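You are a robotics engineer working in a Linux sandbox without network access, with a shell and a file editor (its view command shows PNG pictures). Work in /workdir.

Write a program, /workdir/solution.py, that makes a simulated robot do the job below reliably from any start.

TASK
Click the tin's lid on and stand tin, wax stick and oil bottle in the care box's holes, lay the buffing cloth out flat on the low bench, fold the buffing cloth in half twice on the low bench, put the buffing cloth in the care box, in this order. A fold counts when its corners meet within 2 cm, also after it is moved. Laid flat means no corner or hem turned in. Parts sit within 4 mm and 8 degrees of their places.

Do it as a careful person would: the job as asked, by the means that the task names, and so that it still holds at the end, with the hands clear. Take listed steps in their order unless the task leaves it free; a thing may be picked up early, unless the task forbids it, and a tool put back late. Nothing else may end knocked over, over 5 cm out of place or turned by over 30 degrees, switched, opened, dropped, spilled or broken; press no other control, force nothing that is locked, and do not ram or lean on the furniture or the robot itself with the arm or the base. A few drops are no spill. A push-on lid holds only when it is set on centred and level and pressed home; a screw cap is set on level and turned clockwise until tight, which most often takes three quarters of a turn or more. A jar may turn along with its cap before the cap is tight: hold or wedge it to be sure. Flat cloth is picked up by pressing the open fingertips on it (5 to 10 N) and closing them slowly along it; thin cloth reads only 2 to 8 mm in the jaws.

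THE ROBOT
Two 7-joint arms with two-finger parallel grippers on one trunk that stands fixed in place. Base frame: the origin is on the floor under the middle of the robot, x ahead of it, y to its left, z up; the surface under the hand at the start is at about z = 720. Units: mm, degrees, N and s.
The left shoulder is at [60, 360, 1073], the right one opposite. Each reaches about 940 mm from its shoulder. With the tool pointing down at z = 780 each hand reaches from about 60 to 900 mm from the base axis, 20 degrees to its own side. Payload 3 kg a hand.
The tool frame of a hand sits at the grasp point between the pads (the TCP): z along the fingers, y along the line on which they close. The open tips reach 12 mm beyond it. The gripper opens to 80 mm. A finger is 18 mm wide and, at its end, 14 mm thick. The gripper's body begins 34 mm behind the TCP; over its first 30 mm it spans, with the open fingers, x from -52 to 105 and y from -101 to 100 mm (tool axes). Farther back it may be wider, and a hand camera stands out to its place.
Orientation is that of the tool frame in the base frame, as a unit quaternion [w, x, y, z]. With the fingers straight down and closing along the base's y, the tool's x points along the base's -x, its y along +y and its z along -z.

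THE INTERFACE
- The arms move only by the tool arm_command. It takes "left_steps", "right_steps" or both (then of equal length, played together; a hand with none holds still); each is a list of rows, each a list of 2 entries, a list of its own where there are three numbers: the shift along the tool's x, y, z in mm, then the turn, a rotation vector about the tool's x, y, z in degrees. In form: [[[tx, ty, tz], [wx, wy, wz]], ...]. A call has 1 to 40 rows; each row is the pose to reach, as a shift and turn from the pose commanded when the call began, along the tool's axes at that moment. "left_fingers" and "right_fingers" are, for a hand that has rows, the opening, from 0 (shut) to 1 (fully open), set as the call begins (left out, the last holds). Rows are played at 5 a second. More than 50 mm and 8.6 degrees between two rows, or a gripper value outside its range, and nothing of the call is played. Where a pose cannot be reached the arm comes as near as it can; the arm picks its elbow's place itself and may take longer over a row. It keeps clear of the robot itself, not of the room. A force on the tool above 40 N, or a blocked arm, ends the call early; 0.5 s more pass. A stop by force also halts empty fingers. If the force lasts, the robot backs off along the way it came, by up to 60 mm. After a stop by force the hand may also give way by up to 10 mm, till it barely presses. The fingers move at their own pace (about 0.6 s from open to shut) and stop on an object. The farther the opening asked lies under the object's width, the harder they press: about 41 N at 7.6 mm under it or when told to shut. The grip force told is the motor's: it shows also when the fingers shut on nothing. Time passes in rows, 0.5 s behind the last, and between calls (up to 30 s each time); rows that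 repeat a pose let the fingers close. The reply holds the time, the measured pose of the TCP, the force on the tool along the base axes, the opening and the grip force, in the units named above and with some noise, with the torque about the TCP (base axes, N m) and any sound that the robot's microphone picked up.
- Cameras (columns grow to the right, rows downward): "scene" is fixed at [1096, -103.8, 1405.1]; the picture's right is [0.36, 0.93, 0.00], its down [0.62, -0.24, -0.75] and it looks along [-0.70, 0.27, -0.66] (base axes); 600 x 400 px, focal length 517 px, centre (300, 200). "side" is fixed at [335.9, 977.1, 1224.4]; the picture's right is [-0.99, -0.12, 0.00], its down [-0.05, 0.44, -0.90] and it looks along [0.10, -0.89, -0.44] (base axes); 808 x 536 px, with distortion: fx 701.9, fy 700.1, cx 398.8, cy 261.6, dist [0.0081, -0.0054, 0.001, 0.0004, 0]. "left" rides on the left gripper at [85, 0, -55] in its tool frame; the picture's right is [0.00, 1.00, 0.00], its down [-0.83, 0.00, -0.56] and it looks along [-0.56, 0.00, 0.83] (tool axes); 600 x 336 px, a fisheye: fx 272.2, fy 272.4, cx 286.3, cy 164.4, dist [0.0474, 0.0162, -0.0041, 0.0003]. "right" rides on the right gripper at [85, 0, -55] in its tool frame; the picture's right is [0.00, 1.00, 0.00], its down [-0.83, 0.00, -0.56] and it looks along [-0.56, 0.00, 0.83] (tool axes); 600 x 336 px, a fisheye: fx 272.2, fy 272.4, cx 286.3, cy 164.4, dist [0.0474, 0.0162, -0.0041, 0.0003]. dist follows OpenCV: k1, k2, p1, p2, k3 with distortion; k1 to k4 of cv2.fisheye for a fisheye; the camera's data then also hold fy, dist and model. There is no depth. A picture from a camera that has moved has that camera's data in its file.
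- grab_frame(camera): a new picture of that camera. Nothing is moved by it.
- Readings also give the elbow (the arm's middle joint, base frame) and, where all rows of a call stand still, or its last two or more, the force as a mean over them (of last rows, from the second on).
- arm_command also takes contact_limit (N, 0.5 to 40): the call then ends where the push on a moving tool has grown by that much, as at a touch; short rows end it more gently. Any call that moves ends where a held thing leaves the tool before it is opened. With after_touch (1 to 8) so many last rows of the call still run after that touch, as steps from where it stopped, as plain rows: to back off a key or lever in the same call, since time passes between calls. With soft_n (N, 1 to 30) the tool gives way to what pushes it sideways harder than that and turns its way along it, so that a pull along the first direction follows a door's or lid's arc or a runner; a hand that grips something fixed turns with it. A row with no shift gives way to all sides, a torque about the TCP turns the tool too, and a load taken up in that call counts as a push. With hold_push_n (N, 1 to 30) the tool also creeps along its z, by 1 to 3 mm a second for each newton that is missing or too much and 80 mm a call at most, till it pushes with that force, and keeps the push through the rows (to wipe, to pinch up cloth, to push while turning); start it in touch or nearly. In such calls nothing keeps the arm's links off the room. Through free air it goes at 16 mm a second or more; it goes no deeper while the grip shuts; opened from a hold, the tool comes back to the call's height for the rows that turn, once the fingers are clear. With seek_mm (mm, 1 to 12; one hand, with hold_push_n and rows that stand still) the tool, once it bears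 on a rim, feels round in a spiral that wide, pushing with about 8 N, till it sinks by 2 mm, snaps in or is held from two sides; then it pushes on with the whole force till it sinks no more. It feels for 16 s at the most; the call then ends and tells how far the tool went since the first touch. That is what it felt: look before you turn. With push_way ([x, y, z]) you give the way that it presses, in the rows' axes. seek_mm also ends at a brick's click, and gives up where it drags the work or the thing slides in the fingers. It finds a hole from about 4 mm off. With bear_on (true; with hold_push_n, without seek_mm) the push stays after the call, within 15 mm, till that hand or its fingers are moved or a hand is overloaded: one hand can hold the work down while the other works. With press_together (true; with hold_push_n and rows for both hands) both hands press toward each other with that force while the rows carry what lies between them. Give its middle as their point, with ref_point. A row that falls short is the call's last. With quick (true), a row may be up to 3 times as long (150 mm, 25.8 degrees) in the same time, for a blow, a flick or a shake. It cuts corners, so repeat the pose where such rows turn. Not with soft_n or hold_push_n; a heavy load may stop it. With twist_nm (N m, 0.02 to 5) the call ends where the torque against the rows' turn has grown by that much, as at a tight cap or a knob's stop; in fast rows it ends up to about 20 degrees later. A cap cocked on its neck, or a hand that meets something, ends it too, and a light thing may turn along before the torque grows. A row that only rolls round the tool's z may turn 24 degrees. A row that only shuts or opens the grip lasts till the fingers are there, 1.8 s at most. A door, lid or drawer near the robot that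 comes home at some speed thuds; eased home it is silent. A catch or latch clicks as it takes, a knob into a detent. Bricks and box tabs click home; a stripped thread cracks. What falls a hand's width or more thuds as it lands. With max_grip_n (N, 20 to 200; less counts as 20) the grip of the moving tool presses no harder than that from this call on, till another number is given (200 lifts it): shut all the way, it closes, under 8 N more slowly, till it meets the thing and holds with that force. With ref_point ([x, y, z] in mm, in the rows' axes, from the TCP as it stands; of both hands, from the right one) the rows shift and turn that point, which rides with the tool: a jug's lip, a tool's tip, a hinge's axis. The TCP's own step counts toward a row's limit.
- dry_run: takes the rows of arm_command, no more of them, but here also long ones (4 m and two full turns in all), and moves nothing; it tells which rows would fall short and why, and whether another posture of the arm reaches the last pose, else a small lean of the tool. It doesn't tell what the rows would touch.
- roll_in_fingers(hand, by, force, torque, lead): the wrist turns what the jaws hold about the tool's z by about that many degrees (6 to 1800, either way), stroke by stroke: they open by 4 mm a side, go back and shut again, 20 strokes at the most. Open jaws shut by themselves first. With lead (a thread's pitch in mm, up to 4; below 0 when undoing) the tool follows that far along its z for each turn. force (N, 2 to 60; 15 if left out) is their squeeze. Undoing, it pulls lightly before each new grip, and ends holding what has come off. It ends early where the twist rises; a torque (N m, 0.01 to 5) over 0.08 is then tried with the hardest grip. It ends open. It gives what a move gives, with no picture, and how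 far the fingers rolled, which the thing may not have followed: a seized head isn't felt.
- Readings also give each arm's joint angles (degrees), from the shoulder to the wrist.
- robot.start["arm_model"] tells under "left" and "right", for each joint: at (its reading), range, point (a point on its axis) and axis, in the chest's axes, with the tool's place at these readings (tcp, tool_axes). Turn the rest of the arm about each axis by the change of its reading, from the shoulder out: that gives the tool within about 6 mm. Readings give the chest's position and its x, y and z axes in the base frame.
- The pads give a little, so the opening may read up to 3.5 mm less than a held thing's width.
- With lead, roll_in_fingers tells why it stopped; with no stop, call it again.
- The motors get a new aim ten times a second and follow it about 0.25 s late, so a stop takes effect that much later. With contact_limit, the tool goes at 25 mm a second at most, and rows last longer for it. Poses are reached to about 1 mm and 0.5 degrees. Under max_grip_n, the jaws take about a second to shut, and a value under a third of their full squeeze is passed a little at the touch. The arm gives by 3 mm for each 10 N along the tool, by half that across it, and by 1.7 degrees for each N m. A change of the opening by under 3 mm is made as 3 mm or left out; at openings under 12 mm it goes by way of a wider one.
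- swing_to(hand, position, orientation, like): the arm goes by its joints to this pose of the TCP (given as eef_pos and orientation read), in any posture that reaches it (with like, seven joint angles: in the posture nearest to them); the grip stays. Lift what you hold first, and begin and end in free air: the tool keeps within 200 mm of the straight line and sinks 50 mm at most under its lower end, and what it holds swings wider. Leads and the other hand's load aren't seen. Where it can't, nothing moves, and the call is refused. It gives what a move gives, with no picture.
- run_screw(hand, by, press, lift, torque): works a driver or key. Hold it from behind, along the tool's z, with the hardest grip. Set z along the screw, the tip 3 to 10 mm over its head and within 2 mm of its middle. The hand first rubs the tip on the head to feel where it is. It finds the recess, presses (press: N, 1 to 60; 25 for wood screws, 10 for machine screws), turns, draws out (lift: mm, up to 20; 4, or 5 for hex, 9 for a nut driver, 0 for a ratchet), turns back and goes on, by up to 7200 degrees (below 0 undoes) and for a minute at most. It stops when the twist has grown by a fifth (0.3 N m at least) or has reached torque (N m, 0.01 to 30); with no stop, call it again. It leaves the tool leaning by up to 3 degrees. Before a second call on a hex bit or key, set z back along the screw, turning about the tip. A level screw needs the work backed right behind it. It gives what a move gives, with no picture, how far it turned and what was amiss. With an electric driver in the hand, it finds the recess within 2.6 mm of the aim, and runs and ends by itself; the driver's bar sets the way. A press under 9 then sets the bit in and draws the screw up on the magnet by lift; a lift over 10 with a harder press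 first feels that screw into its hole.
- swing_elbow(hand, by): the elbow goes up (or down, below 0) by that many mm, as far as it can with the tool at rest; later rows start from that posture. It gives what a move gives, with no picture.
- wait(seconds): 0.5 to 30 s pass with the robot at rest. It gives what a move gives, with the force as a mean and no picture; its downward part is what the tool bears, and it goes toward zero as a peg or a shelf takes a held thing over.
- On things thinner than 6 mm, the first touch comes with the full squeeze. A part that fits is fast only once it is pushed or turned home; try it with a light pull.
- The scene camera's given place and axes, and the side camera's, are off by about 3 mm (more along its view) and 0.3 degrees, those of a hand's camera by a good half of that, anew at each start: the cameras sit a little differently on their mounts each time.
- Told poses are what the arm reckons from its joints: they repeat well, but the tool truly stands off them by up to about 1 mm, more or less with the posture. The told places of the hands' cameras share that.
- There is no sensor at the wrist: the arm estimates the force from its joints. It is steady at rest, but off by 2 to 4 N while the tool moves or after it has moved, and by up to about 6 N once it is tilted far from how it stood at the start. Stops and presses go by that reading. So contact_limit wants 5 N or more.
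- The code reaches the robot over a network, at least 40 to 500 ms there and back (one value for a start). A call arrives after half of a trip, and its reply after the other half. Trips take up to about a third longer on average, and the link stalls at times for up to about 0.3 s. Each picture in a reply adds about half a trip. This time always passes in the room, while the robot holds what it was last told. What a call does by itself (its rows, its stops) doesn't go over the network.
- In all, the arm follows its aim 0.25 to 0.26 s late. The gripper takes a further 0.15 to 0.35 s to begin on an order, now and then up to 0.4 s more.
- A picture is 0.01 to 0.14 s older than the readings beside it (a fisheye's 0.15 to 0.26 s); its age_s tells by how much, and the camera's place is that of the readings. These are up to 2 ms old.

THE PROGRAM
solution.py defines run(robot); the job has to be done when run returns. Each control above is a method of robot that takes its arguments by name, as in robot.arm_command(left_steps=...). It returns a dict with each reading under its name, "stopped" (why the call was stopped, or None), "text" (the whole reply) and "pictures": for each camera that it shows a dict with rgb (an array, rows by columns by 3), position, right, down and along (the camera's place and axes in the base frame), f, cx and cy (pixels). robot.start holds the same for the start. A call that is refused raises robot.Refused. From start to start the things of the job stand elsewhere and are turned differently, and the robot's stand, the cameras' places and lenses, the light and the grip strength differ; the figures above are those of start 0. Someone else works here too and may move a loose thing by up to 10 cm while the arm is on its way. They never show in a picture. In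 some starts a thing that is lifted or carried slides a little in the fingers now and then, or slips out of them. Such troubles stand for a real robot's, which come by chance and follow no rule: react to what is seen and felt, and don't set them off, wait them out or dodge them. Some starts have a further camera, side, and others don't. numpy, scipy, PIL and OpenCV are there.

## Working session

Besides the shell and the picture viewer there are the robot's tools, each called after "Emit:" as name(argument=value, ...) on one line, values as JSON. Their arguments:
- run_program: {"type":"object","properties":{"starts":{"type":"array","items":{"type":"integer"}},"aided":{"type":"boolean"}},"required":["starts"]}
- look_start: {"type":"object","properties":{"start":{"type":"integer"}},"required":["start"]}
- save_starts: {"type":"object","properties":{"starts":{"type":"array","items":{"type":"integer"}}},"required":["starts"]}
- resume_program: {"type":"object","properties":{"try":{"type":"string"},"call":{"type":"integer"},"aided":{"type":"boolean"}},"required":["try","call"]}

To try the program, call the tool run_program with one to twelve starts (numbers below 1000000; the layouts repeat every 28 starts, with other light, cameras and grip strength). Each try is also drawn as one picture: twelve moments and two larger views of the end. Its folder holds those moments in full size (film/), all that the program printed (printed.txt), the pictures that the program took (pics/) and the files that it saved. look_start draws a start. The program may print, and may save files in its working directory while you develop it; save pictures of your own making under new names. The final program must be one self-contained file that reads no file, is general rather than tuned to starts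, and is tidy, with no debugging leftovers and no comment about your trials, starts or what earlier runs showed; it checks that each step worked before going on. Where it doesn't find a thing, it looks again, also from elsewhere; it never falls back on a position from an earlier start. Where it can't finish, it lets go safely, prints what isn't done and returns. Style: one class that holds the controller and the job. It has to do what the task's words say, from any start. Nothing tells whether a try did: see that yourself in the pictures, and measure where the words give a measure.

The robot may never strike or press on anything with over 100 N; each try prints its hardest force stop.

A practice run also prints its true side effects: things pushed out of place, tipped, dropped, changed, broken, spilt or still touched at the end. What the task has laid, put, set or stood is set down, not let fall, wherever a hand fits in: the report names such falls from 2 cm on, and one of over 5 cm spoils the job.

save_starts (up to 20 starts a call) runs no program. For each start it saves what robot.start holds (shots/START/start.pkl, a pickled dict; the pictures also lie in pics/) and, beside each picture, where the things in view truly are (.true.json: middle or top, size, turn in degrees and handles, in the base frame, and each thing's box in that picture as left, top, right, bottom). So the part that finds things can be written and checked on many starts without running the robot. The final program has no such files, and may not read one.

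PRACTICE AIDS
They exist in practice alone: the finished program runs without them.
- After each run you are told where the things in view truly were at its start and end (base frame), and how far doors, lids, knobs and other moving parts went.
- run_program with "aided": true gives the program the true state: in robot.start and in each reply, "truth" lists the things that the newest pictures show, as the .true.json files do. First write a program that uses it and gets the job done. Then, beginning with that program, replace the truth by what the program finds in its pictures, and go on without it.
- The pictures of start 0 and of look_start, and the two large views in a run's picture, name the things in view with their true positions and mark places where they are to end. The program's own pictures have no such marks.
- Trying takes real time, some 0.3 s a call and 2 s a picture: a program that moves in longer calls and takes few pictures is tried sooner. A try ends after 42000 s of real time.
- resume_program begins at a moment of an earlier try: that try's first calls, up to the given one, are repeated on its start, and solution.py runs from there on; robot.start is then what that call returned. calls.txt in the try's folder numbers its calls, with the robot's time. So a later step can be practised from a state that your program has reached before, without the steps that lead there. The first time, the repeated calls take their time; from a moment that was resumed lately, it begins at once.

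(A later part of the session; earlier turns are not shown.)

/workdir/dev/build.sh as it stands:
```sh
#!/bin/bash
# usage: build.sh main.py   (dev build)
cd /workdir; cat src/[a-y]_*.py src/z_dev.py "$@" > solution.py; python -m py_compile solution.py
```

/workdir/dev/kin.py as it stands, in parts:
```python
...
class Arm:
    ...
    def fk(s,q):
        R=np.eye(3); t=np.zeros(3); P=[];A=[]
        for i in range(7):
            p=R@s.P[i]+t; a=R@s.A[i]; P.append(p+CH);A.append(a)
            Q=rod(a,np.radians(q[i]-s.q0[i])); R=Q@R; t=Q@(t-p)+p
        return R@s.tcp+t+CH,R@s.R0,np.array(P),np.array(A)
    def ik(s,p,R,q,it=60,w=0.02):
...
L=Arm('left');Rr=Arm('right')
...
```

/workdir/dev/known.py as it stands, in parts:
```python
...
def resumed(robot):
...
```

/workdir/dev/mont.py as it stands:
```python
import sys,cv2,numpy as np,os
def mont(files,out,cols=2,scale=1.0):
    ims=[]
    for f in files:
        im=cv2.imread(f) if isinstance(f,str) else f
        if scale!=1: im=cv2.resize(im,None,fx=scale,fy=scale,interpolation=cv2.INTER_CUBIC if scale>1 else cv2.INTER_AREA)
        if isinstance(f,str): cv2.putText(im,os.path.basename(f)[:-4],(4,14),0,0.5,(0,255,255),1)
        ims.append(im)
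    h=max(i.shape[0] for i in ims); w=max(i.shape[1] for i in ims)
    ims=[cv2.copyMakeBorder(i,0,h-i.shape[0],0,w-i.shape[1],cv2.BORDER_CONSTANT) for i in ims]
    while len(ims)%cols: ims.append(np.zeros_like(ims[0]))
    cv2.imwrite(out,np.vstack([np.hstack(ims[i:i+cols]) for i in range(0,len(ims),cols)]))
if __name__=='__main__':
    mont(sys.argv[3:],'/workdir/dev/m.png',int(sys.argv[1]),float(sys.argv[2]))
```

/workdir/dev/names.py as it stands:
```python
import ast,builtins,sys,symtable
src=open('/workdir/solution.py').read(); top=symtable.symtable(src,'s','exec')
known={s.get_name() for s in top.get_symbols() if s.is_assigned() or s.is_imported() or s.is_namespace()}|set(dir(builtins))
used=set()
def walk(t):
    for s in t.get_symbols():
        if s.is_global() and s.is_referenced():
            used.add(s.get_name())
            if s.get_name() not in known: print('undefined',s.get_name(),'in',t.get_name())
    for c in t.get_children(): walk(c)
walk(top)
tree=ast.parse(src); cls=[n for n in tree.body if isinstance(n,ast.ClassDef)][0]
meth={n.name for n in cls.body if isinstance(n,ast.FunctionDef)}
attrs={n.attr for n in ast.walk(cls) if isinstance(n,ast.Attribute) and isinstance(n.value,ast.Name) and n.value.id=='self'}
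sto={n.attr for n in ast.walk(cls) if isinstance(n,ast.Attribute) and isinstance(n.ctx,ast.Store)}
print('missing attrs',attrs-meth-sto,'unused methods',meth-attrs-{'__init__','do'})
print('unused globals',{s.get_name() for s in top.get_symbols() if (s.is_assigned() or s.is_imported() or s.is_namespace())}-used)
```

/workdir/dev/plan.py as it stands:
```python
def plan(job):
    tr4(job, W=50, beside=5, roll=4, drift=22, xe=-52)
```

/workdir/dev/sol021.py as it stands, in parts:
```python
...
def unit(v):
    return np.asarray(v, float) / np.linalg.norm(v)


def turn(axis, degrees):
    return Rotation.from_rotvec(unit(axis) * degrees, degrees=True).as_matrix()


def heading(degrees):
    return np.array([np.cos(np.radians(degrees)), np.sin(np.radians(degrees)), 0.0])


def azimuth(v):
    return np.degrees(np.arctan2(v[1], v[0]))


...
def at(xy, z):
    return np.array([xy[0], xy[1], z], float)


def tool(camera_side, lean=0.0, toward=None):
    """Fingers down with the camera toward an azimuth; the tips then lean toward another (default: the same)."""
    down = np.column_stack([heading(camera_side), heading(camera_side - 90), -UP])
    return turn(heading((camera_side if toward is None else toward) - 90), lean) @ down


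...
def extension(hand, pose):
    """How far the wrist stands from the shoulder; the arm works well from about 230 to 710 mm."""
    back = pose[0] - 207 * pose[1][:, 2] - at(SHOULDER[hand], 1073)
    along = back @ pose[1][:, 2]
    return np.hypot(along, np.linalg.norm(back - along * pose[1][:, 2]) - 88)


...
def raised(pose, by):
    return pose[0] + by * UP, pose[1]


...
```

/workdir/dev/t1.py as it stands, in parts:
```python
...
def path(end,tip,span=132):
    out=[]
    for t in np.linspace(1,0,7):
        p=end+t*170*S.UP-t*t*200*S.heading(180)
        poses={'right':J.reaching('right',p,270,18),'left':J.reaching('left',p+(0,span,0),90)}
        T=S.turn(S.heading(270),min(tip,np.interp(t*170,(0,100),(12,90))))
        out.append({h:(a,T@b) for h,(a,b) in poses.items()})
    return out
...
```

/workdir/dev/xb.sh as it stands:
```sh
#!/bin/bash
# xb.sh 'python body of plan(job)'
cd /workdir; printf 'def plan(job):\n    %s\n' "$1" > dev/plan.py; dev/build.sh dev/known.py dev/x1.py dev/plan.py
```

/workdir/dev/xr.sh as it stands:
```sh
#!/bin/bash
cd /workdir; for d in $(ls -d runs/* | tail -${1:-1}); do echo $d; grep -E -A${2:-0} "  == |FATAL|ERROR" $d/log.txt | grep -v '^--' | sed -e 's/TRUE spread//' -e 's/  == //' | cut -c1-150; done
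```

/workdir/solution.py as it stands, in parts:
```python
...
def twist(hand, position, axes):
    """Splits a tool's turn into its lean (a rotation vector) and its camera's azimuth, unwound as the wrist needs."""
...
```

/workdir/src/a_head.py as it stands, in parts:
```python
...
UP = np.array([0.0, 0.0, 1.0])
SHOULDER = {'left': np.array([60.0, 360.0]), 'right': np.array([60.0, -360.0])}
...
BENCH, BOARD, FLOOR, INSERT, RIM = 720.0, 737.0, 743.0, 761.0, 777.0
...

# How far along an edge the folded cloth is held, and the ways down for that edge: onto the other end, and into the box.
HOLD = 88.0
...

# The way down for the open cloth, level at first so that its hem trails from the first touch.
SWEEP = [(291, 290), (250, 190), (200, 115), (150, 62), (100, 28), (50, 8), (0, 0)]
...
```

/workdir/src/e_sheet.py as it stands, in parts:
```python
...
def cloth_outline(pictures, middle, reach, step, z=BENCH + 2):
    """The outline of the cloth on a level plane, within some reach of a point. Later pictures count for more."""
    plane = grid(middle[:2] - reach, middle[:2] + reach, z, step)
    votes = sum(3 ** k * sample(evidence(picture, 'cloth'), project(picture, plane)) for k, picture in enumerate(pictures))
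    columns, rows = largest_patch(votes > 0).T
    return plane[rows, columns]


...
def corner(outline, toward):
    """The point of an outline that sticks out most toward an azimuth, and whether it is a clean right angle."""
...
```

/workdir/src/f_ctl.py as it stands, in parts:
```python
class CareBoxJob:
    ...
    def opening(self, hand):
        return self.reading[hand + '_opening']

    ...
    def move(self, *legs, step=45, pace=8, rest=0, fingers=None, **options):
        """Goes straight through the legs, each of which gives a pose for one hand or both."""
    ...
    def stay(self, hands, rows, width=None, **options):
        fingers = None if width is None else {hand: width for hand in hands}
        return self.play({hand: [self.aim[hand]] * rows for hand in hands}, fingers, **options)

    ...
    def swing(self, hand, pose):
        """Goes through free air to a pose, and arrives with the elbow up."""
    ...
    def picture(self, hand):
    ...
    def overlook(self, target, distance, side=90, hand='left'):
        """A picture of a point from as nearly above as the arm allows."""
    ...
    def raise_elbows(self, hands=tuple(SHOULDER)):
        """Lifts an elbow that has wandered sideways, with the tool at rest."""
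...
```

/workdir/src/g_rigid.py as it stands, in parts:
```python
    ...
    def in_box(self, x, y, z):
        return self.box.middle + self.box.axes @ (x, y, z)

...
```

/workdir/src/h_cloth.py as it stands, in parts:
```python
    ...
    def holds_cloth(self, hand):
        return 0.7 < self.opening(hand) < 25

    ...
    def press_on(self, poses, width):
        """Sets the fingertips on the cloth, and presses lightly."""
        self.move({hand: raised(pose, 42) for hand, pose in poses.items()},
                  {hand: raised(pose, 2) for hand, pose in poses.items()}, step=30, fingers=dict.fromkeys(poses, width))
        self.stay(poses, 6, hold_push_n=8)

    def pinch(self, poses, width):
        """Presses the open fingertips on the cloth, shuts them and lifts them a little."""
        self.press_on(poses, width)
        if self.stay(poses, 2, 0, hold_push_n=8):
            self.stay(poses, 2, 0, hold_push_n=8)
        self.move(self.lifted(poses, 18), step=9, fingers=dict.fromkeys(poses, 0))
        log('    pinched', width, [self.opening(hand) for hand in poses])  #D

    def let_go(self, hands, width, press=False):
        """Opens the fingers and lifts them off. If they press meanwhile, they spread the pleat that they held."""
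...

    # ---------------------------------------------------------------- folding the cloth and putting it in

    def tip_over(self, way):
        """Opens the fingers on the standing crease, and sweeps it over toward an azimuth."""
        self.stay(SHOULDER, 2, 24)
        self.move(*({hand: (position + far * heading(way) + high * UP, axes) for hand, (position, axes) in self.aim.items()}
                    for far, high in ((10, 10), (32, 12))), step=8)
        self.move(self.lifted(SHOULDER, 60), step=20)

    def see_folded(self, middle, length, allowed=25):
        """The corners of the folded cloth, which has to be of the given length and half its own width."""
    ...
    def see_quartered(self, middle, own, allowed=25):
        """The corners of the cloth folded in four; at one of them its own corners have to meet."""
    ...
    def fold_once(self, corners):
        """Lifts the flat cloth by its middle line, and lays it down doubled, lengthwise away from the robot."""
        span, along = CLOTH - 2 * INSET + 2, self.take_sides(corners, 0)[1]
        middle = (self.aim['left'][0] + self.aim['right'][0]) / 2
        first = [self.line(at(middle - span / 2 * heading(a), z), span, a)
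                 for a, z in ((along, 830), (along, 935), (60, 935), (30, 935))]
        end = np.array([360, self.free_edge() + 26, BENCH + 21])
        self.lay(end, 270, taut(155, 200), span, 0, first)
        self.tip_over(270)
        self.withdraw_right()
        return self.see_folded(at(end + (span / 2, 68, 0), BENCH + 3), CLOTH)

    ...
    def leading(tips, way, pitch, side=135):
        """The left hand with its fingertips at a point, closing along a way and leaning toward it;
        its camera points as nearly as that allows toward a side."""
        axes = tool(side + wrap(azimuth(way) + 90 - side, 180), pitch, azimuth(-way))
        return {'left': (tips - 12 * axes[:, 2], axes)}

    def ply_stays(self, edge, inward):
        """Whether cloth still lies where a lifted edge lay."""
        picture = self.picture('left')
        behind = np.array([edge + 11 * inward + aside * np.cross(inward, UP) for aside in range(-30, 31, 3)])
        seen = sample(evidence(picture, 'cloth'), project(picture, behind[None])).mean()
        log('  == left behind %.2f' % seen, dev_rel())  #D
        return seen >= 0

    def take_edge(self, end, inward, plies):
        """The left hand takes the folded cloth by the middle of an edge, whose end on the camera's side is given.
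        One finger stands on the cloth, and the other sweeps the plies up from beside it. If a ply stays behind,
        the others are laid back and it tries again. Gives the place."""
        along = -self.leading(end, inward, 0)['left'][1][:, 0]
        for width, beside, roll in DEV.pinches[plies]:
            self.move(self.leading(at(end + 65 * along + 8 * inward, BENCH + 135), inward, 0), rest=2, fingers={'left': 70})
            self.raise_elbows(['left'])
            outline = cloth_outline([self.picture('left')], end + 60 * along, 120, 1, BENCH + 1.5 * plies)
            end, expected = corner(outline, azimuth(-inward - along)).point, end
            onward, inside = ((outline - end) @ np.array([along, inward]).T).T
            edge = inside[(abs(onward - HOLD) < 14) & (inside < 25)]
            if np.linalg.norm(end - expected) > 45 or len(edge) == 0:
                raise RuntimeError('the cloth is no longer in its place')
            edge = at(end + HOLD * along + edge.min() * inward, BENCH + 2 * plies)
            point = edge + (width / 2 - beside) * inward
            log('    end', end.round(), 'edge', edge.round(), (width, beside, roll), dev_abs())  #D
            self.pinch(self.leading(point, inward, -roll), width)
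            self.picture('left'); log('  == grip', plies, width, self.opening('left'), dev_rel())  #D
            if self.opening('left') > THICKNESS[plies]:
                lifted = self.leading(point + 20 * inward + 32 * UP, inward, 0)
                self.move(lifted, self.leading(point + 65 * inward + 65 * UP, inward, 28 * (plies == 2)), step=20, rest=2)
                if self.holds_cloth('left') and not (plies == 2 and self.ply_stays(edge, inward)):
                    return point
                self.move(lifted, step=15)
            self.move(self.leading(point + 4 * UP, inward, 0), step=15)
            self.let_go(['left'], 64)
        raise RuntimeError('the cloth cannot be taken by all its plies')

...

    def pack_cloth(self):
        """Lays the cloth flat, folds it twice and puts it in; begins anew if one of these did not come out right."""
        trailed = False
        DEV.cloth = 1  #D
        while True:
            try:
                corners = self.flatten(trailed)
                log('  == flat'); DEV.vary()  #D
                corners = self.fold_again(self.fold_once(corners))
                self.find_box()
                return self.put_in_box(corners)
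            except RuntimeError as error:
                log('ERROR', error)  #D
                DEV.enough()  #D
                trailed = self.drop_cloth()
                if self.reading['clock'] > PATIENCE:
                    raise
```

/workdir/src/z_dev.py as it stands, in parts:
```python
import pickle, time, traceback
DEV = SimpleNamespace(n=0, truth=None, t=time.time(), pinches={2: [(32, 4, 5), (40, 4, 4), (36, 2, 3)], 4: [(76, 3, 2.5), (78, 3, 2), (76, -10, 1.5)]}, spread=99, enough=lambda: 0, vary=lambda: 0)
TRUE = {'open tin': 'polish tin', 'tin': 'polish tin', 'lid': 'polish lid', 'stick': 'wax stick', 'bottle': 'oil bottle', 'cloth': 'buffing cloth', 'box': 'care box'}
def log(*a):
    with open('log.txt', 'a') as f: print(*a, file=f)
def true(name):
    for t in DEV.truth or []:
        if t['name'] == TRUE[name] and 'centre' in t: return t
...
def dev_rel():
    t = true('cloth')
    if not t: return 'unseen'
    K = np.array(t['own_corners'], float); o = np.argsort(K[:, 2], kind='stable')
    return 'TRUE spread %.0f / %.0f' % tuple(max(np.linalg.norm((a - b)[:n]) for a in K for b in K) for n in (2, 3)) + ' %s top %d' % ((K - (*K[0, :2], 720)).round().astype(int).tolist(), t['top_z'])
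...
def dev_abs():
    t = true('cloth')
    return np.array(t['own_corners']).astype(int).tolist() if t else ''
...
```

View /workdir/dev/m.png

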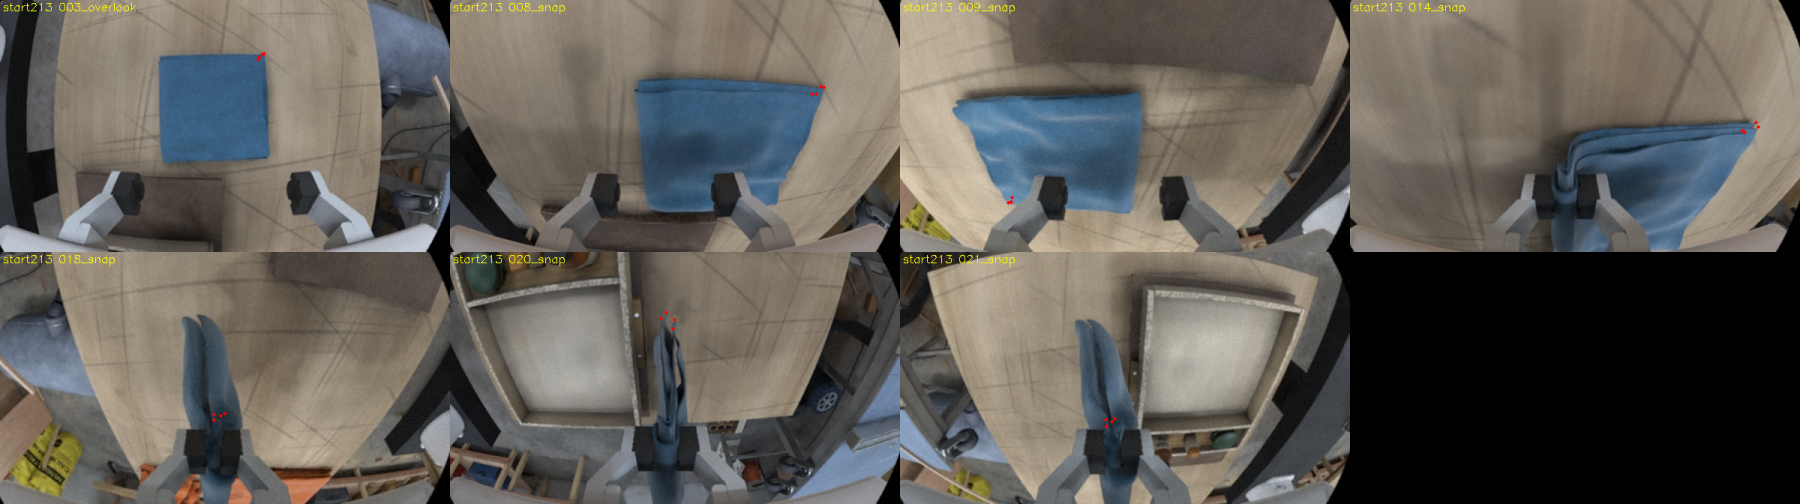

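```bash
cd /workdir && tail -22 runs/069_start213/log.txt | grep -v "cloth \[\|picture" | cut -c1-230; python - <<'EOF'
import sys; sys.path.insert(0,'dev')
from kin import *
print(L.lim.round().tolist()); print(Rr.lim.round().tolist())
EOF
```

```text
  == lifted [11.2, 7.2] TRUE spread 15 / 25 [[0, 0, 62], [-1, -6, 79], [-15, 0, 59], [-10, 6, 59]] top 947 #18
  #19 l t=388.7 rt=296 n=20  at [ 656. -152.  946.] err [-0.7 -0.2 -1.6] 0.3 F [-0. -1.  1.] op 11.2 J [15, 66, 56, 54, -51, 79, -33]  
  #19 r t=388.7 rt=296 n=20  at [ 658. -294.  950.] err [ 0.9 -0.1  1.9] 0.3 F [ 1.  0. -0.] op 7.2 J [12, 17, -6, 114, 2, 49, -85]  
  == hanging [11.2, 7.2] TRUE spread 14 / 24 [[0, 0, 66], [-2, -4, 83], [-14, 1, 63], [-9, 7, 63]] top 954 #21
  #22 l t=391.1 rt=321 n=10  at [ 656. -153.  905.] err [100.1  -0.7  55.4] 0.3 F [-1.  0.  2.] op 11.2 J [11, 86, 89, 50, -86, 92, -29]  {'left hand out of reach, approached as far as the arm can': 'row 3 (row 3: the arm would me
  #22 r t=391.1 rt=321 n=10  at [ 657. -293.  900.] err [100.9   0.2  49.8] 0.3 F [-0. -0.  1.] op 7.2 J [12, 22, -6, 116, 3, 42, -86]  {'left hand out of reach, approached as far as the arm can': 'row 3 (row 3: the arm would meet
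FATAL 8, in tr4
    job.move(*legs[1:4], step=20, rest=1); snap(job, 'comb')
    ~~~~~~~~^^^^^^^^^^^^^^^^^^^^^^^^^^^^^
  File "solution.py", line 592, in move
    return self.play({hand: path[1:] + path[-1:] * rest for hand, path in paths.items()}, fingers, **options)
           ~~~~~~~~~^^^^^^^^^^^^^^^^^^^^^^^^^^^^^^^^^^^^^^^^^^^^^^^^^^^^^^^^^^^^^^^^^^^^^^^^^^^^^^^^^^^^^^^^^
  File "solution.py", line 581, in play
    raise RuntimeError(stopped or 'an arm fell short')
RuntimeError: an arm fell short

[[-164.0, 164.0], [-99.0, 99.0], [-164.0, 164.0], [6.0, 174.0], [-164.0, 164.0], [-33.0, 179.0], [-209.0, 119.0]]
[[-164.0, 164.0], [-99.0, 99.0], [-164.0, 164.0], [6.0, 174.0], [-164.0, 164.0], [-33.0, 179.0], [-209.0, 119.0]]
```

```bash
cd /workdir && cp -r src dev/src_069 && python - <<'EOF'
s=open('src/h_cloth.py').read()
a=s.index("    def take_edge(self, end, inward, plies):"); b=s.index("    def pack_cloth(self):")
new='''    def see_edge(self, hand, end, along, inward, far):
        """Where an edge of the folded cloth lies, so far along from its end, of which a guess is given."""
        outline = cloth_outline([self.picture(hand)], end + far / 1.5 * along, 60 + far / 1.5, 1, end[2])
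        end, expected = corner(outline, azimuth(-inward - along)).point, end
        onward, inside = ((outline - end) @ np.array([along, inward]).T).T
        edge = inside[(abs(onward - far) < 12) & (inside < 25)]
        if np.linalg.norm(end - expected) > 45 or len(edge) == 0:
            raise RuntimeError('the cloth is no longer in its place')
        log('    end', end.round(), 'edge', (end + far * along + edge.min() * inward).round(), dev_abs())  #D
        return end + far * along + edge.min() * inward

    def take_end(self, end, inward):
        """The left hand takes the halved cloth by the middle of its near end, whose left corner is given.
        One finger stands on the cloth, and the other sweeps both plies up from beside it. If a ply stays behind,
        the other is laid back and it tries again. Gives the place."""
        along = np.cross(inward, UP)
        for width, beside, roll in DEV.pinches:
            self.move(self.leading(at(end + 65 * along + 8 * inward, BENCH + 135), inward, 0), rest=2, fingers={'left': 70})
            self.raise_elbows(['left'])
            edge = self.see_edge('left', end, along, inward, HOLD)
            point = edge + (width / 2 - beside) * inward + UP
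            self.pinch(self.leading(point, inward, -roll), width)
            self.picture('left'); log('  == grip', width, self.opening('left'), dev_rel())  #D
            if self.opening('left') > TWO_PLIES:
                lifted = self.leading(point + 20 * inward + 32 * UP, inward, 0)
                self.move(lifted, self.leading(point + 65 * inward + 65 * UP, inward, 28), step=20, rest=2)
                if self.holds_cloth('left') and not self.ply_stays(edge, inward):
                    return point
                self.move(lifted, step=15)
            self.move(self.leading(point + 4 * UP, inward, 0), step=15)
            self.let_go(['left'], 64)
        raise RuntimeError('the cloth cannot be taken by both its plies')

    def fold_again(self, corners):
        """Carries the near end of the halved cloth over, and lays it on the far one."""
        way = unit(corners[2] - corners[1] + corners[3] - corners[0])
        far = corner(cloth_outline([self.overlook(corners[2], 200)], corners[2], 90, 0.5), azimuth(way) + 45).point
        log('    far', far.round(), corners[2].round(), dev_abs())  #D
        start = self.take_end(corners[1], way)
        end = at(far - DEV.short * way + (HOLD - 3) * np.cross(way, UP), BENCH + 14)
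        self.move(self.leading(start + 160 * way + 155 * UP, way, 6),
                  *(self.leading(end + above * UP - before * way, way, 0) for above, before in OVER), step=20, rest=1)
        if not self.holds_cloth('left'):
            raise RuntimeError('the cloth has slipped out')
        self.picture('left'); log('  == over', dev_rel())  #D
        self.let_go(['left'], 36)
        return self.see_quartered(at(end - 78 * way, BENCH + 5), 2)

    # ---------------------------------------------------------------- putting the cloth in

    @staticmethod
    def abreast(middle, span, way, roll, splay):
        """Both hands with their fingertips at the ends of a span across a way, closing along it and leaning toward it
        by the roll. For more reach, the right one leans toward the left one by the splay."""
        across, poses = np.cross(UP, way), {}
        for hand, side, lean in (('left', across, 0), ('right', -across, splay)):
            axes = turn(-across, roll) @ tool(azimuth(side), -lean)
            poses[hand] = middle + span / 2 * side - 12 * axes[:, 2], axes
        return poses

    def splay_for(self, middle, way):
        """How far the right hand has to lean to reach the spine with the given middle; None if that is too far."""
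        return next((splay for splay in range(0, 15, 2)
                     if extension('right', self.abreast(middle + 20 * way, SPAN, way, 4, splay)['right']) < 702), None)

    def take_spine(self, poses, way, width):
        """Sweeps the spine of the cloth up against the fingers that stand on it, which keep their place.
        Tells whether all plies are held; else spreads them again."""
        self.press_on(poses, width)
        self.move({hand: (self.aim[hand][0] + (width / 2 - 3) * way, self.aim[hand][1]) for hand in poses},
                  step=12, rest=1, fingers=dict.fromkeys(poses, 0), hold_push_n=8)
        self.move(self.lifted(poses, 9), rest=2, fingers=dict.fromkeys(poses, 0))
        for hand in poses: self.picture(hand)  #D
        log('  == spine', width, [self.opening(hand) for hand in poses], dev_rel())  #D
        if min(map(self.opening, poses)) > FOUR_PLIES:
            return True
        self.move({hand: raised(pose, 2) for hand, pose in poses.items()}, step=10)
        self.let_go(list(poses), width, press=True)
        return False

    def draw_near(self, corners):
        """Drags the folded cloth toward the robot by its spine, till the right hand reaches that too. Gives its corners."""
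        middle, way = corners[:2].mean(0), np.cross(unit(corners[1] - corners[0]), UP)
        far = next((d for d in range(30, 200, 10) if self.splay_for(middle - (d - 30) * way, way) is not None), None)
        far = getattr(DEV, 'far', far)  #D
        if far is None:
            raise RuntimeError('the cloth lies out of reach')
        grip = self.leading(middle + 19 * way + 5 * UP, way, -4)
        self.move({'left': raised(grip['left'], 100)})
        if self.take_spine(grip, way, 48):
            self.move(self.leading(middle + (40 - far) * way + 6 * UP, way, 0), step=20)
            self.tip_over(['left'], azimuth(-way), 32)
        return self.see_quartered(corners.mean(0) - far * way, 2)

    def lift_packet(self, corners):
        """Both hands take the folded cloth by the ends of its spine, and lift it. Gives their span and the splay."""
        across = unit(corners[1] - corners[0])
        middle, way = corners[:2].mean(0), np.cross(across, UP)
        splay = self.splay_for(middle, way)
        if splay is None:
            raise RuntimeError('the cloth lies out of reach')
        above = self.abreast(middle + 15 * way + 90 * UP, SPAN, way, 0, splay)
        self.swing('left', raised(self.abreast(middle, SPAN + 200, way, 0, 0)['left'], 200))
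        self.swing('right', raised(self.abreast(middle, SPAN + 100, way, 0, splay)['right'], 160))
        for width in (DEV.spine, 56):
            self.move(above, rest=2, fingers=dict.fromkeys(SHOULDER, 70))
            right = self.see_edge('right', corners[0], across, way, 15)
            left = self.see_edge('left', corners[1], -across, way, 21)
            span, way = np.linalg.norm(left - right), np.cross(unit(left - right), UP)
            middle = (left + right) / 2 + (width / 2 - 5) * way + 5 * UP
            if self.take_spine(self.abreast(middle, span, way, 4, splay), way, width):
                self.move(*(self.abreast(middle + onward * way + high * UP, span, way, roll, splay)
                            for onward, high, roll in ((25, 35, 5), (50, 110, 15), (60, 200, 25))), step=25)
                return span, splay
        raise RuntimeError('the cloth cannot be taken by all its plies')

    def put_in_box(self, corners):
        """Carries the folded cloth by its spine, and draws it in over the far wall of the box, which keeps its plies flat."""
        if self.splay_for(corners[:2].mean(0), np.cross(unit(corners[1] - corners[0]), UP)) is None or hasattr(DEV, 'far'):
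            corners = self.draw_near(corners)
        span, splay = self.lift_packet(corners)
        way = self.box.axes[:, 0]
        legs = [self.abreast(self.in_box(x, -42, z), span, way, roll, splay) for x, z, roll in DRAW]
        beside = self.aim['left'][0] + self.aim['right'][0]
        self.move(self.abreast(at(beside / 2, 1010), span, way, 25, splay), legs[0], step=35, rest=2)
        self.raise_elbows()
        self.picture('left'); log('  == hanging', [self.opening(hand) for hand in SHOULDER], dev_rel())  #D
        if not all(self.holds_cloth(hand) for hand in SHOULDER):
            raise RuntimeError('the cloth has slipped out')
        self.move(*legs[1:], step=20, rest=1)
        self.picture('left'); log('  == down', dev_rel())  #D
        self.tip_over(SHOULDER, azimuth(-way), 20)
        self.move(self.lifted(SHOULDER, 110))
        self.swing('right', (at(SHOULDER['right'] + (300, -330), 1100), tool(180)))
        return self.see_quartered(self.in_box(0, -39, FLOOR + 5), 2, 40)

'''
s=s[:a]+new+s[b:]
s=s.replace('''    def tip_over(self, way):
        """Opens the fingers on the standing crease, and sweeps it over toward an azimuth."""
        self.stay(SHOULDER, 2, 24)
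        self.move(*({hand: (position + far * heading(way) + high * UP, axes) for hand, (position, axes) in self.aim.items()}
                    for far, high in ((10, 10), (32, 12))), step=8)
        self.move(self.lifted(SHOULDER, 60), step=20)
''','''    def tip_over(self, hands, way, far):
        """Opens the fingers on the standing crease, and sweeps it over toward an azimuth."""
        self.stay(hands, 2, 24)
        self.move(*({hand: (self.aim[hand][0] + onward * heading(way) + high * UP, self.aim[hand][1]) for hand in hands}
                    for onward, high in ((10, 10), (far, 12))), step=8)
        self.move(self.lifted(hands, 60), step=20)
''').replace("self.tip_over(270)","self.tip_over(SHOULDER, 270, 32)").replace("# ---------------------------------------------------------------- folding the cloth and putting it in","# ---------------------------------------------------------------- folding the cloth")
open('src/h_cloth.py','w').write(s)
s=open('src/a_head.py').read()
a=s.index("# How far along an edge the folded cloth is held"); b=s.index("# The way down for the open cloth")
s=s[:a]+'''# How far along its end the halved cloth is held, and the way down onto the other end: height over it, distance to it.
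HOLD = 88.0
OVER = [(145, 140), (56, 52), (0, 0)]

# How far apart the hands hold the spine of the twice folded cloth, and its way into the box: x and z there, and roll.
SPAN = 140.0
DRAW = [(138, 1010, 25), (138, 882, 25), (100, 862, 22), (50, 834, 14), (10, 803, 8), (-28, 778, 3), (-47, 760, 0), (-53, 751, 0)]

# What the jaws read at the least on an end of two plies, and on a spine of four.
TWO_PLIES, FOUR_PLIES = 2.05, 4.2

'''+s[b:]
open('src/a_head.py','w').write(s)
s=open('src/z_dev.py').read()
s=s.replace("pinches={2: [(32, 4, 5), (40, 4, 4), (36, 2, 3)], 4: [(76, 3, 2.5), (78, 3, 2), (76, -10, 1.5)]}","pinches=[(32, 4, 5), (40, 4, 4), (36, 2, 3)], short=9, spine=48")
open('src/z_dev.py','w').write(s)
EOF
cat dev/c7.py; sed -n 1,29p src/h_cloth.py | grep -v '#D'; sed -n 142,202p src/h_cloth.py | grep -v '#D'; grep -n -A16 "def find_box" src/*.py | cut -d- -f3- | cut -c1-150
```

```text
def run(robot):
    import os, re
    m = re.search(r'start(\d+)', os.getcwd()); v = int(m.group(1)) if m else 0
    DEV.k = STARTS.index(v) if v in STARTS else v
    def vary():
        DEV.k += 1
        DEV.pinches[2] = [((32, 4, 5), (40, 3, 4))[DEV.k % 2], (44, 3, 3.5), (36, 2, 4)]
        log('  == variant', DEV.pinches[2][0])
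    def enough():
        if time.time() - DEV.t > LIMIT: raise TimeoutError('time')
    DEV.enough, DEV.vary = enough, vary
    job = CareBoxJob(robot)
    try:
        job.persist(job.take_stock)
        job.persist(job.close_tin)
        for name in HOLES: job.persist(job.stow, name)
        log('  == rigid done')
    except Exception as e:
        log('FATAL', traceback.format_exc()[-500:])
        job.load = None; job.attempt(job.recover)
    try:
        for _ in range(9):
            job.pack_cloth(); log('  == boxed')
            if time.time() - DEV.t > LIMIT - 1500: break
            job.park('right')
    except TimeoutError:
        log('FATAL time')
    except Exception as e:
        log('FATAL', traceback.format_exc()[-600:])
    job.free_hands()
STARTS = [225, 227, 228, 230, 232, 234, 235, 238, 239, 241, 244, 247]
LIMIT = 8400

    # ---------------------------------------------------------------- handling the cloth

    def free_edge(self):
        """The y from which on the cloth lies well clear of the board."""
        return max(self.in_box(x, 270, 0)[1] for x in (-135, 135)) + 22

    def see_cloth(self):
        """The outline of the cloth, from high above it."""
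        self.unwind('left')
        pictures = []
        for x, y in ((70, 410), (0, 50), (230, 200), (150, 650)):
            pictures.append(self.overlook(self.bench + (x, y, 0), 470))
            try:
                middle = cloth_outline(pictures, self.bench + (130, 350, 0), 600, 3).mean(0)
                break
            except RuntimeError:
                self.park('right')
        else:
            raise RuntimeError('the cloth was not found')
        if middle[1] < self.bench[1] + 330:
            self.park('right')
        middle[2] = terrain(self.box, middle) + 2
        pictures.append(self.overlook(middle - (0, 85, 0), 470))
        return cloth_outline(pictures, middle, 420, 1, middle[2])

    def holds_cloth(self, hand):
        return 0.7 < self.opening(hand) < 25

    def farthest(self, reach):
        """The right hand's greatest x along the free edge."""
        return SHOULDER['right'][0] + np.sqrt(max(reach ** 2 - (self.free_edge() + INSET - SHOULDER['right'][1]) ** 2, 0))

    def withdraw_right(self):
        position, axes = self.aim['right']
        apart = self.reaching('right', at(position - (0, 40, 0), max(position[2], 900)), azimuth(axes[:, 0]))
        away = at((430, min(self.bench[1] - 20, position[1])), 1020)
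        left, turned = self.aim['left']
        aside = max(300 - np.linalg.norm((left - position)[:2]), 0) * unit(at(left - position, 0))
        lifted = {'right': self.reaching('right', at(position, max(position[2], 890)), azimuth(axes[:, 0])),
                  'left': self.reaching('left', at(left + aside, max(left[2], 890)), azimuth(turned[:, 0]))}
        self.move(lifted, {'right': apart}, {'right': (away, tool(260))})
        self.unwind('right')

    def trail_cloth(self, hand):
        """Lays the cloth down trailing from one hand, so that its lowest corner comes to lie far out."""
        other = 'left' if hand == 'right' else 'right'
        position = self.aim[hand][0]
        self.move({hand: self.reaching(hand, at(position, max(position[2], 980)), azimuth(self.aim[hand][1][:, 0])),
                   other: self.aim[other]}, fingers={other: 80})
        self.raise_elbows()
        if hand == 'right':
            self.move({'left': (at(SHOULDER['left'] + (400, 330), 1150), tool(120))})
        else:
            self.withdraw_right()
        y = self.free_edge() + (40 if hand == 'right' else 170)
        near, far = self.near_end(400)[0], self.farthest(880) - 30
        self.move(*({hand: self.reaching(hand, at((x, y), z), 270 if hand == 'right' else 90)}
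                    for x, z in ((far - 60, 1170), (far, 1080), (near + 60, 920), (near, BENCH + 40))), step=35)
        self.let_go([hand], 60)

    def drop_cloth(self):
        """After a step with the cloth has failed: lays down what is held of it, and frees the hands.
        Tells whether it was laid down trailing."""
        trailed = False
        try:
            self.stay(SHOULDER, 2)
            hand = next((hand for hand in ('right', 'left') if self.holds_cloth(hand)), None)
            if hand and max(position[2] for position, _ in self.aim.values()) > RIM + 20:
                self.trail_cloth(hand)
                trailed = True
            elif min(position[2] for position, _ in self.aim.values()) < RIM + 20:
                self.let_go(list(SHOULDER), 24)
            self.withdraw_right()
        except RuntimeError as error:
            self.free_hands()
        return trailed

    def free_hands(self):
        """Lowers what is held, lets go and parks both arms, whatever has gone wrong."""
        for hand in SHOULDER:
            if self.holds_cloth(hand) and self.aim[hand][0][2] > RIM + 20:
                self.attempt(self.move, {hand: (at(self.aim[hand][0], RIM), self.aim[hand][1])}, contact_limit=8)
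            self.attempt(self.stay, [hand], 2, 60)
        for hand in ('right', 'left') * 2:
            self.attempt(self.park, hand)

    # ---------------------------------------------------------------- laying the cloth flat

src/g_rigid.py:13:    def find_box(self):
        """Finds the box, and how far the left camera sits off its told place; tells whether the box has been moved."""
        self.park('right')
        old = self.box
        stowed = [name for name, pose in self.things.items() if self.in_hole(name, pose)]
        targets = [(540, 60), (540, -120), (560, 240), (660, 60), (440, 0)]
        for target in [None, old.middle + (30, 80, 0), *targets] if old else targets:
            box = old if target is None else spot_box(self.overlook(at(target, INSERT), 440, 180))
            if not box:
                continue
            over = box.middle + box.axes @ (5, 116, INSERT + 150 + (60 if self.load else 0))
            box, error, contrast = fit_box([self.look('left', (over, tool(side))) for side in (235, 145, 55)], box)
            log('box', box.middle.round(1), round(azimuth(box.axes[:, 0]), 1), 'camera', error.round(1), 'contrast %.2f' % contrast)  #D
            if contrast > 0.5:
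                self.box = box
                self.bench = at(box.middle, BENCH) if old is None else self.bench
                self.camera_error['left'] += error
```

```bash
cd /workdir && sed -i 's/return 0.7 < self.opening(hand) < 25/return 0.7 < self.opening(hand) < 20/; s/self.move({.left.: raised(grip\[.left.\], 100)})/self.swing("left", raised(grip["left"], 180))/' src/h_cloth.py && sed -i "s/self.swing(\"left\", raised(grip\[\"left\"\], 180))/self.swing('left', raised(grip['left'], 180))/" src/h_cloth.py && sed -i 's/DEV.pinches\[2\] = /DEV.pinches = /; s/DEV.pinches\[2\]\[0\]/DEV.pinches[0]/' dev/c7.py && dev/build.sh dev/c7.py && python dev/names.py; cat > dev/t_pack.py <<'EOF'
import sys; sys.path.insert(0,'dev'); sys.path.insert(0,'.')
from kin import L, Rr
import solution as S, numpy as np
J=S.CareBoxJob; way=np.array([1.,0,0]); UP=S.UP
def segd(a,b,c,d):
    t=np.linspace(0,1,12)[:,None]; return np.linalg.norm((a+t*(b-a))[:,None]-(c+t*(d-c))[None],axis=2).min()
for bx,by in ((500,-180),(450,-180),(500,-130),(500,-80),(500,-30),(450,-30),(500,20),(450,20)):
    m=np.array([535.,by+385,725]); job=J.__new__(J); far=0
    if job.splay_for(m,way) is None:
        far=next(d for d in range(30,200,10) if job.splay_for(m-(d-30)*way,way) is not None); m=m-far*way
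    sp=job.splay_for(m,way); mid=m+19*way+5*UP
    legs=[{'left':S.raised(J.abreast(m,340,way,0,0)['left'],200),'right':S.raised(J.abreast(m,240,way,0,sp)['right'],160)},J.abreast(m+15*way+90*UP,140,way,0,sp),J.abreast(mid,140,way,4,sp),J.abreast(mid+21*way,140,way,4,sp)]
    legs+=[J.abreast(mid+o*way+h*UP,140,way,r,sp) for o,h,r in ((25,35,5),(50,110,15),(60,200,25))]
    legs+=[J.abreast(S.at(mid+60*way,1010),140,way,25,sp)]+[J.abreast(np.array([bx+x,by-42.,z]),140,way,r,sp) for x,z,r in S.DRAW]
    legs+=[J.abreast(np.array([bx-73,by-42.,z]),140,way,0,sp) for z in (763,935)]
    ext={h:[round(S.extension(h,l[h])) for l in legs] for h in ('left','right')}
    q={}; gap=1e9; worst=0
    for h,A in (('left',L),('right',Rr)):
        p=legs[0][h]; reach=S.azimuth(p[0][:2]-S.SHOULDER[h]); roll=S.twist(h,*p)[1]-180-reach; sg=1 if h=='right' else -1
        q[h]=A.ik(*p,[sg*reach,20,0,110,0,60,-sg*roll])[0]
    for l in legs[1:]:
        P={}
        for h,A in (('left',L),('right',Rr)):
            q[h]=A.move(q[h],*l[h],verbose=False); f=A.fk(q[h]); worst=max(worst,np.linalg.norm(f[0]-l[h][0])); P[h]=f[2]
        gap=min(gap,min(segd(P['left'][i],P['left'][i+1],P['right'][k],P['right'][k+1]) for i in (3,4,5) for k in (3,4,5)))
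    print((bx,by),'far',far,'splay',sp,'ext L',min(ext['left']),max(ext['left']),'R',min(ext['right']),max(ext['right']),'worst %.1f gap %.0f'%(worst,gap),q['left'].round().astype(int),q['right'].round().astype(int))
EOF
python dev/t_pack.py
```

```text
missing attrs set() unused methods set()
unused globals {'run'}
(500, -180) far 0 splay 0 ext L 390 631 R 297 629 worst 0.0 gap 140 [ 33  24  24 108 -12  51 -28] [ 34 -20 -25 159 -13  40 -70]
(450, -180) far 0 splay 0 ext L 390 598 R 250 629 worst 0.0 gap 140 [ 31  20  28 114 -12  49 -24] [ 28 -30 -19 167 -14  42 -68]
(500, -130) far 0 splay 0 ext L 383 596 R 308 664 worst 0.0 gap 140 [ 18  19  35 117 -14  48 -29] [ 30 -17 -13 157  -6  39 -68]
(500, -80) far 0 splay 0 ext L 382 564 R 326 701 worst 0.0 gap 140 [  1  15  48 125 -15  46 -31] [ 30 -13  -6 154  -2  39 -64]
(500, -30) far 0 splay 12 ext L 387 533 R 325 710 worst 0.0 gap 161 [-18  10  63 133 -13  43 -36] [ 23 -11   6 153  21  34 -79]
(450, -30) far 0 splay 12 ext L 387 495 R 281 710 worst 0.0 gap 161 [-47   6  96 140  -9  41 -35] [ 25 -19   8 161  24  33 -77]
(500, 20) far 90 splay 8 ext L 309 506 R 357 708 worst 0.0 gap 134 [-49 -20  89 138  29  46 -71] [ 30  -6   4 148  13  34 -65]
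(450, 20) far 90 splay 8 ext L 309 465 R 317 708 worst 0.0 gap 134 [-31 -24  77 145  34  47 -70] [ 25 -13  15 155  17  34 -65]
```

```bash
cd /workdir && python - <<'EOF'
s=open('src/h_cloth.py').read()
s=s.replace("for splay in range(0, 15, 2)","for splay in range(0, 19, 2)").replace("self.abreast(middle + 20 * way, SPAN, way, 4, splay)['right']) < 702","self.abreast(middle + 40 * way, SPAN, way, 4, splay)['right']) < 704")
open('src/h_cloth.py','w').write(s)
EOF
dev/build.sh dev/c7.py && python dev/t_pack.py | cut -c1-80 && dev/xb.sh 'job.picture("left"); c = job.see_folded(at(KK().mean(0) - (80, 80, 0), BENCH + 5), 175); DEV.far = 70; job.find_box(); job.put_in_box(c)'
```

```text
(500, -180) far 0 splay 0 ext L 390 631 R 297 629 worst 0.0 gap 140 [ 33  24  24
(450, -180) far 0 splay 0 ext L 390 598 R 250 629 worst 0.0 gap 140 [ 31  20  28
(500, -130) far 0 splay 0 ext L 383 596 R 308 664 worst 0.0 gap 140 [ 18  19  35
(500, -80) far 0 splay 0 ext L 382 564 R 326 701 worst 0.0 gap 140 [  1  15  48 
(500, -30) far 0 splay 16 ext L 387 533 R 318 702 worst 0.0 gap 169 [-18  10  63
(450, -30) far 0 splay 16 ext L 387 495 R 274 702 worst 0.0 gap 166 [-47   6  96
(500, 20) far 90 splay 10 ext L 309 506 R 352 703 worst 0.0 gap 137 [-49 -20  89
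(450, 20) far 90 splay 10 ext L 309 465 R 312 703 worst 0.0 gap 137 [-31 -24  77
```

Emit:
resume_program(try="039_start213", call=222, aided=true)

```text
start 213: the program crashed; ended at 362 s after 0 calls; force stops 0; side effects: none; picture: runs/070_start213/film.png
truly, at the start (base frame, mm): polish tin middle [407.0, 68.0, 754.0], turned -90.0 degrees; wax stick middle [545.0, 38.0, 768.0], turned -82.0 degrees; oil bottle middle [600.0, 38.0, 783.0], turned -90.0 degrees; polish lid middle [488.0, 38.0, 743.0], turned -90.0 degrees; buffing cloth middle [485.0, 270.0, 738.0], its own corners [[451.0, 365.0, 721.0], [489.0, 250.0, 721.0], [615.0, 134.0, 721.0], [400.0, 308.0, 721.0]], 27% lying open; low bench top [633.0, 240.0, 720.0], turned -90.0 degrees; care box top [500.0, -219.0, 743.0], turned -90.0 degrees; care box middle [500.0, -180.0, 757.0], turned -90.0 degrees; care kit board middle [500.0, -130.0, 735.0], turned -90.0 degrees; folded orange t-shirt middle [520.0, 711.0, 749.0], turned -89.0 degrees; folded orange t-shirt middle [526.0, 703.0, 729.0], turned -91.0 degrees
truly, at the end (base frame, mm): polish tin middle [434.0, -64.0, 760.0], turned 159.0 degrees; wax stick middle [510.0, -64.0, 774.0], turned -90.0 degrees; oil bottle middle [572.0, -64.0, 789.0], turned -90.0 degrees; polish lid middle [434.0, -64.0, 775.0], turned -106.0 degrees; buffing cloth middle [622.0, 209.0, 724.0], its own corners [[708.0, 298.0, 725.0], [699.0, 291.0, 727.0], [699.0, 288.0, 721.0], [705.0, 298.0, 723.0]], 26% lying open; low bench top [633.0, 240.0, 720.0], turned -90.0 degrees; care box top [500.0, -220.0, 743.0], turned -90.0 degrees; care box middle [500.0, -181.0, 757.0], turned -90.0 degrees; care kit board middle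 [500.0, -130.0, 735.0], turned -90.0 degrees; first castor wheel middle [1050.0, 10.0, 732.0], turned to -0.0 degrees (shut 0.0, open 360.0)
truly, parts that move: first castor wheel turns from 0 (shut) to 360 (open) degrees: -0 at the start, -0 to -0 on the way, -0 at the end
Traceback (most recent call last):
  File "solution.py", line 2124, in <module>
    def flipbox(job, corners, hold=87, W=48, roll=3, N=10, path=DOWN, lean=0, xe=64, flip=True):
                                                                ^^^^
NameError: name 'DOWN' is not defined. Did you mean: 'KNOWN'?
```

```bash
cd /workdir && dev/xr.sh && python dev/show.py raw 4 0.75 $(ls $(ls -d runs/* | tail -1)/p*.pkl | tail -11)
```

```text
runs/070_start213grep: runs/070_start213/log.txt: No such file or directory
ls: cannot access 'runs/070_start213/p*.pkl': No such file or directory
Traceback (most recent call last):
  File "/workdir/dev/show.py", line 23, in <module>
    mont([top(f,sc) if mode=='top' else raw(f) for f in sys.argv[4:]],'/workdir/dev/m.png',cols,1 if mode=='top' else sc)
    ~~~~^^^^^^^^^^^^^^^^^^^^^^^^^^^^^^^^^^^^^^^^^^^^^^^^^^^^^^^^^^^^^^^^^^^^^^^^^^^^^^^^^^^^^^^^^^^^^^^^^^^^^^^^^^^^^^^^^
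  File "/workdir/dev/mont.py", line 9, in mont
    h=max(i.shape[0] for i in ims); w=max(i.shape[1] for i in ims)
ValueError: max() iterable argument is empty
```

View /workdir/dev/m.png

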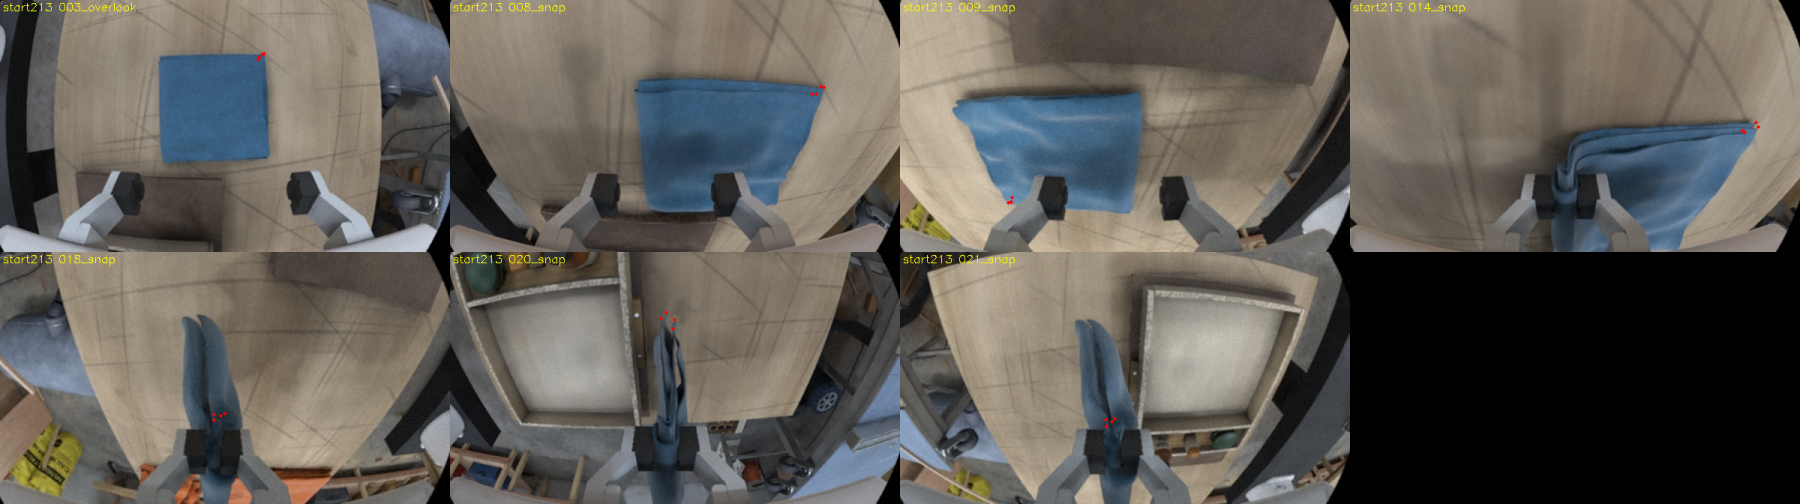

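```bash
cd /workdir && mv dev/x1.py dev/x1_old.py && cat > dev/x1.py <<'EOF'

def snap(job, note, hands=('left',)):
    for hand in hands: job.picture(hand)
    log('  == %s' % note, [job.opening(h) for h in SHOULDER], dev_rel(), '#%d' % DEV.n)
def run(robot):
    job, s = resumed(robot)
    try: plan(job)
    except Exception: log('FATAL', traceback.format_exc()[-700:])
def KK(): return np.array(true('cloth')['own_corners'], float)
def limit(s):
    def enough():
        if time.time() - DEV.t > s: raise TimeoutError('time')
    DEV.enough = enough
def packet(job):
    job.picture('left'); return job.see_folded(at(KK().mean(0) - (80, 80, 0), BENCH + 5), 175)
EOF
dev/xb.sh 'c = packet(job); DEV.far = 70; job.find_box(); job.put_in_box(c)' && python -c "import solution"
```

```text
(no output)
```

Emit:
resume_program(try="039_start213", call=222, aided=true)

```text
start 213: the program ran to its end; ended at 443 s after 49 calls; force stops 0; side effects: none; picture: runs/071_start213/film.png
truly, at the start (base frame, mm): polish tin middle [407.0, 68.0, 754.0], turned -90.0 degrees; wax stick middle [545.0, 38.0, 768.0], turned -82.0 degrees; oil bottle middle [600.0, 38.0, 783.0], turned -90.0 degrees; polish lid middle [488.0, 38.0, 743.0], turned -90.0 degrees; buffing cloth middle [485.0, 270.0, 738.0], its own corners [[451.0, 365.0, 721.0], [489.0, 250.0, 721.0], [615.0, 134.0, 721.0], [400.0, 308.0, 721.0]], 27% lying open; low bench top [633.0, 240.0, 720.0], turned -90.0 degrees; care box top [500.0, -219.0, 743.0], turned -90.0 degrees; care box middle [500.0, -180.0, 757.0], turned -90.0 degrees; care kit board middle [500.0, -130.0, 735.0], turned -90.0 degrees; folded orange t-shirt middle [520.0, 711.0, 749.0], turned -89.0 degrees; folded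 orange t-shirt middle [526.0, 703.0, 729.0], turned -91.0 degrees
truly, at the end (base frame, mm): polish tin middle [434.0, -64.0, 760.0], turned 159.0 degrees; wax stick middle [510.0, -64.0, 774.0], turned -90.0 degrees; oil bottle middle [572.0, -64.0, 789.0], turned -90.0 degrees; polish lid middle [434.0, -64.0, 775.0], turned -106.0 degrees; buffing cloth middle [501.0, -217.0, 748.0], its own corners [[583.0, -133.0, 750.0], [566.0, -130.0, 750.0], [578.0, -124.0, 744.0], [577.0, -120.0, 748.0]], 26% lying open; low bench top [633.0, 240.0, 720.0], turned -90.0 degrees; care box top [500.0, -220.0, 743.0], turned -90.0 degrees; care box middle [500.0, -181.0, 757.0], turned -90.0 degrees; care kit board middle [500.0, -130.0, 735.0], turned -90.0 degrees
truly, parts that move: first castor wheel turns from 0 (shut) to 360 (open) degrees: -0 at the start, -0 to -0 on the way, -0 at the end
```

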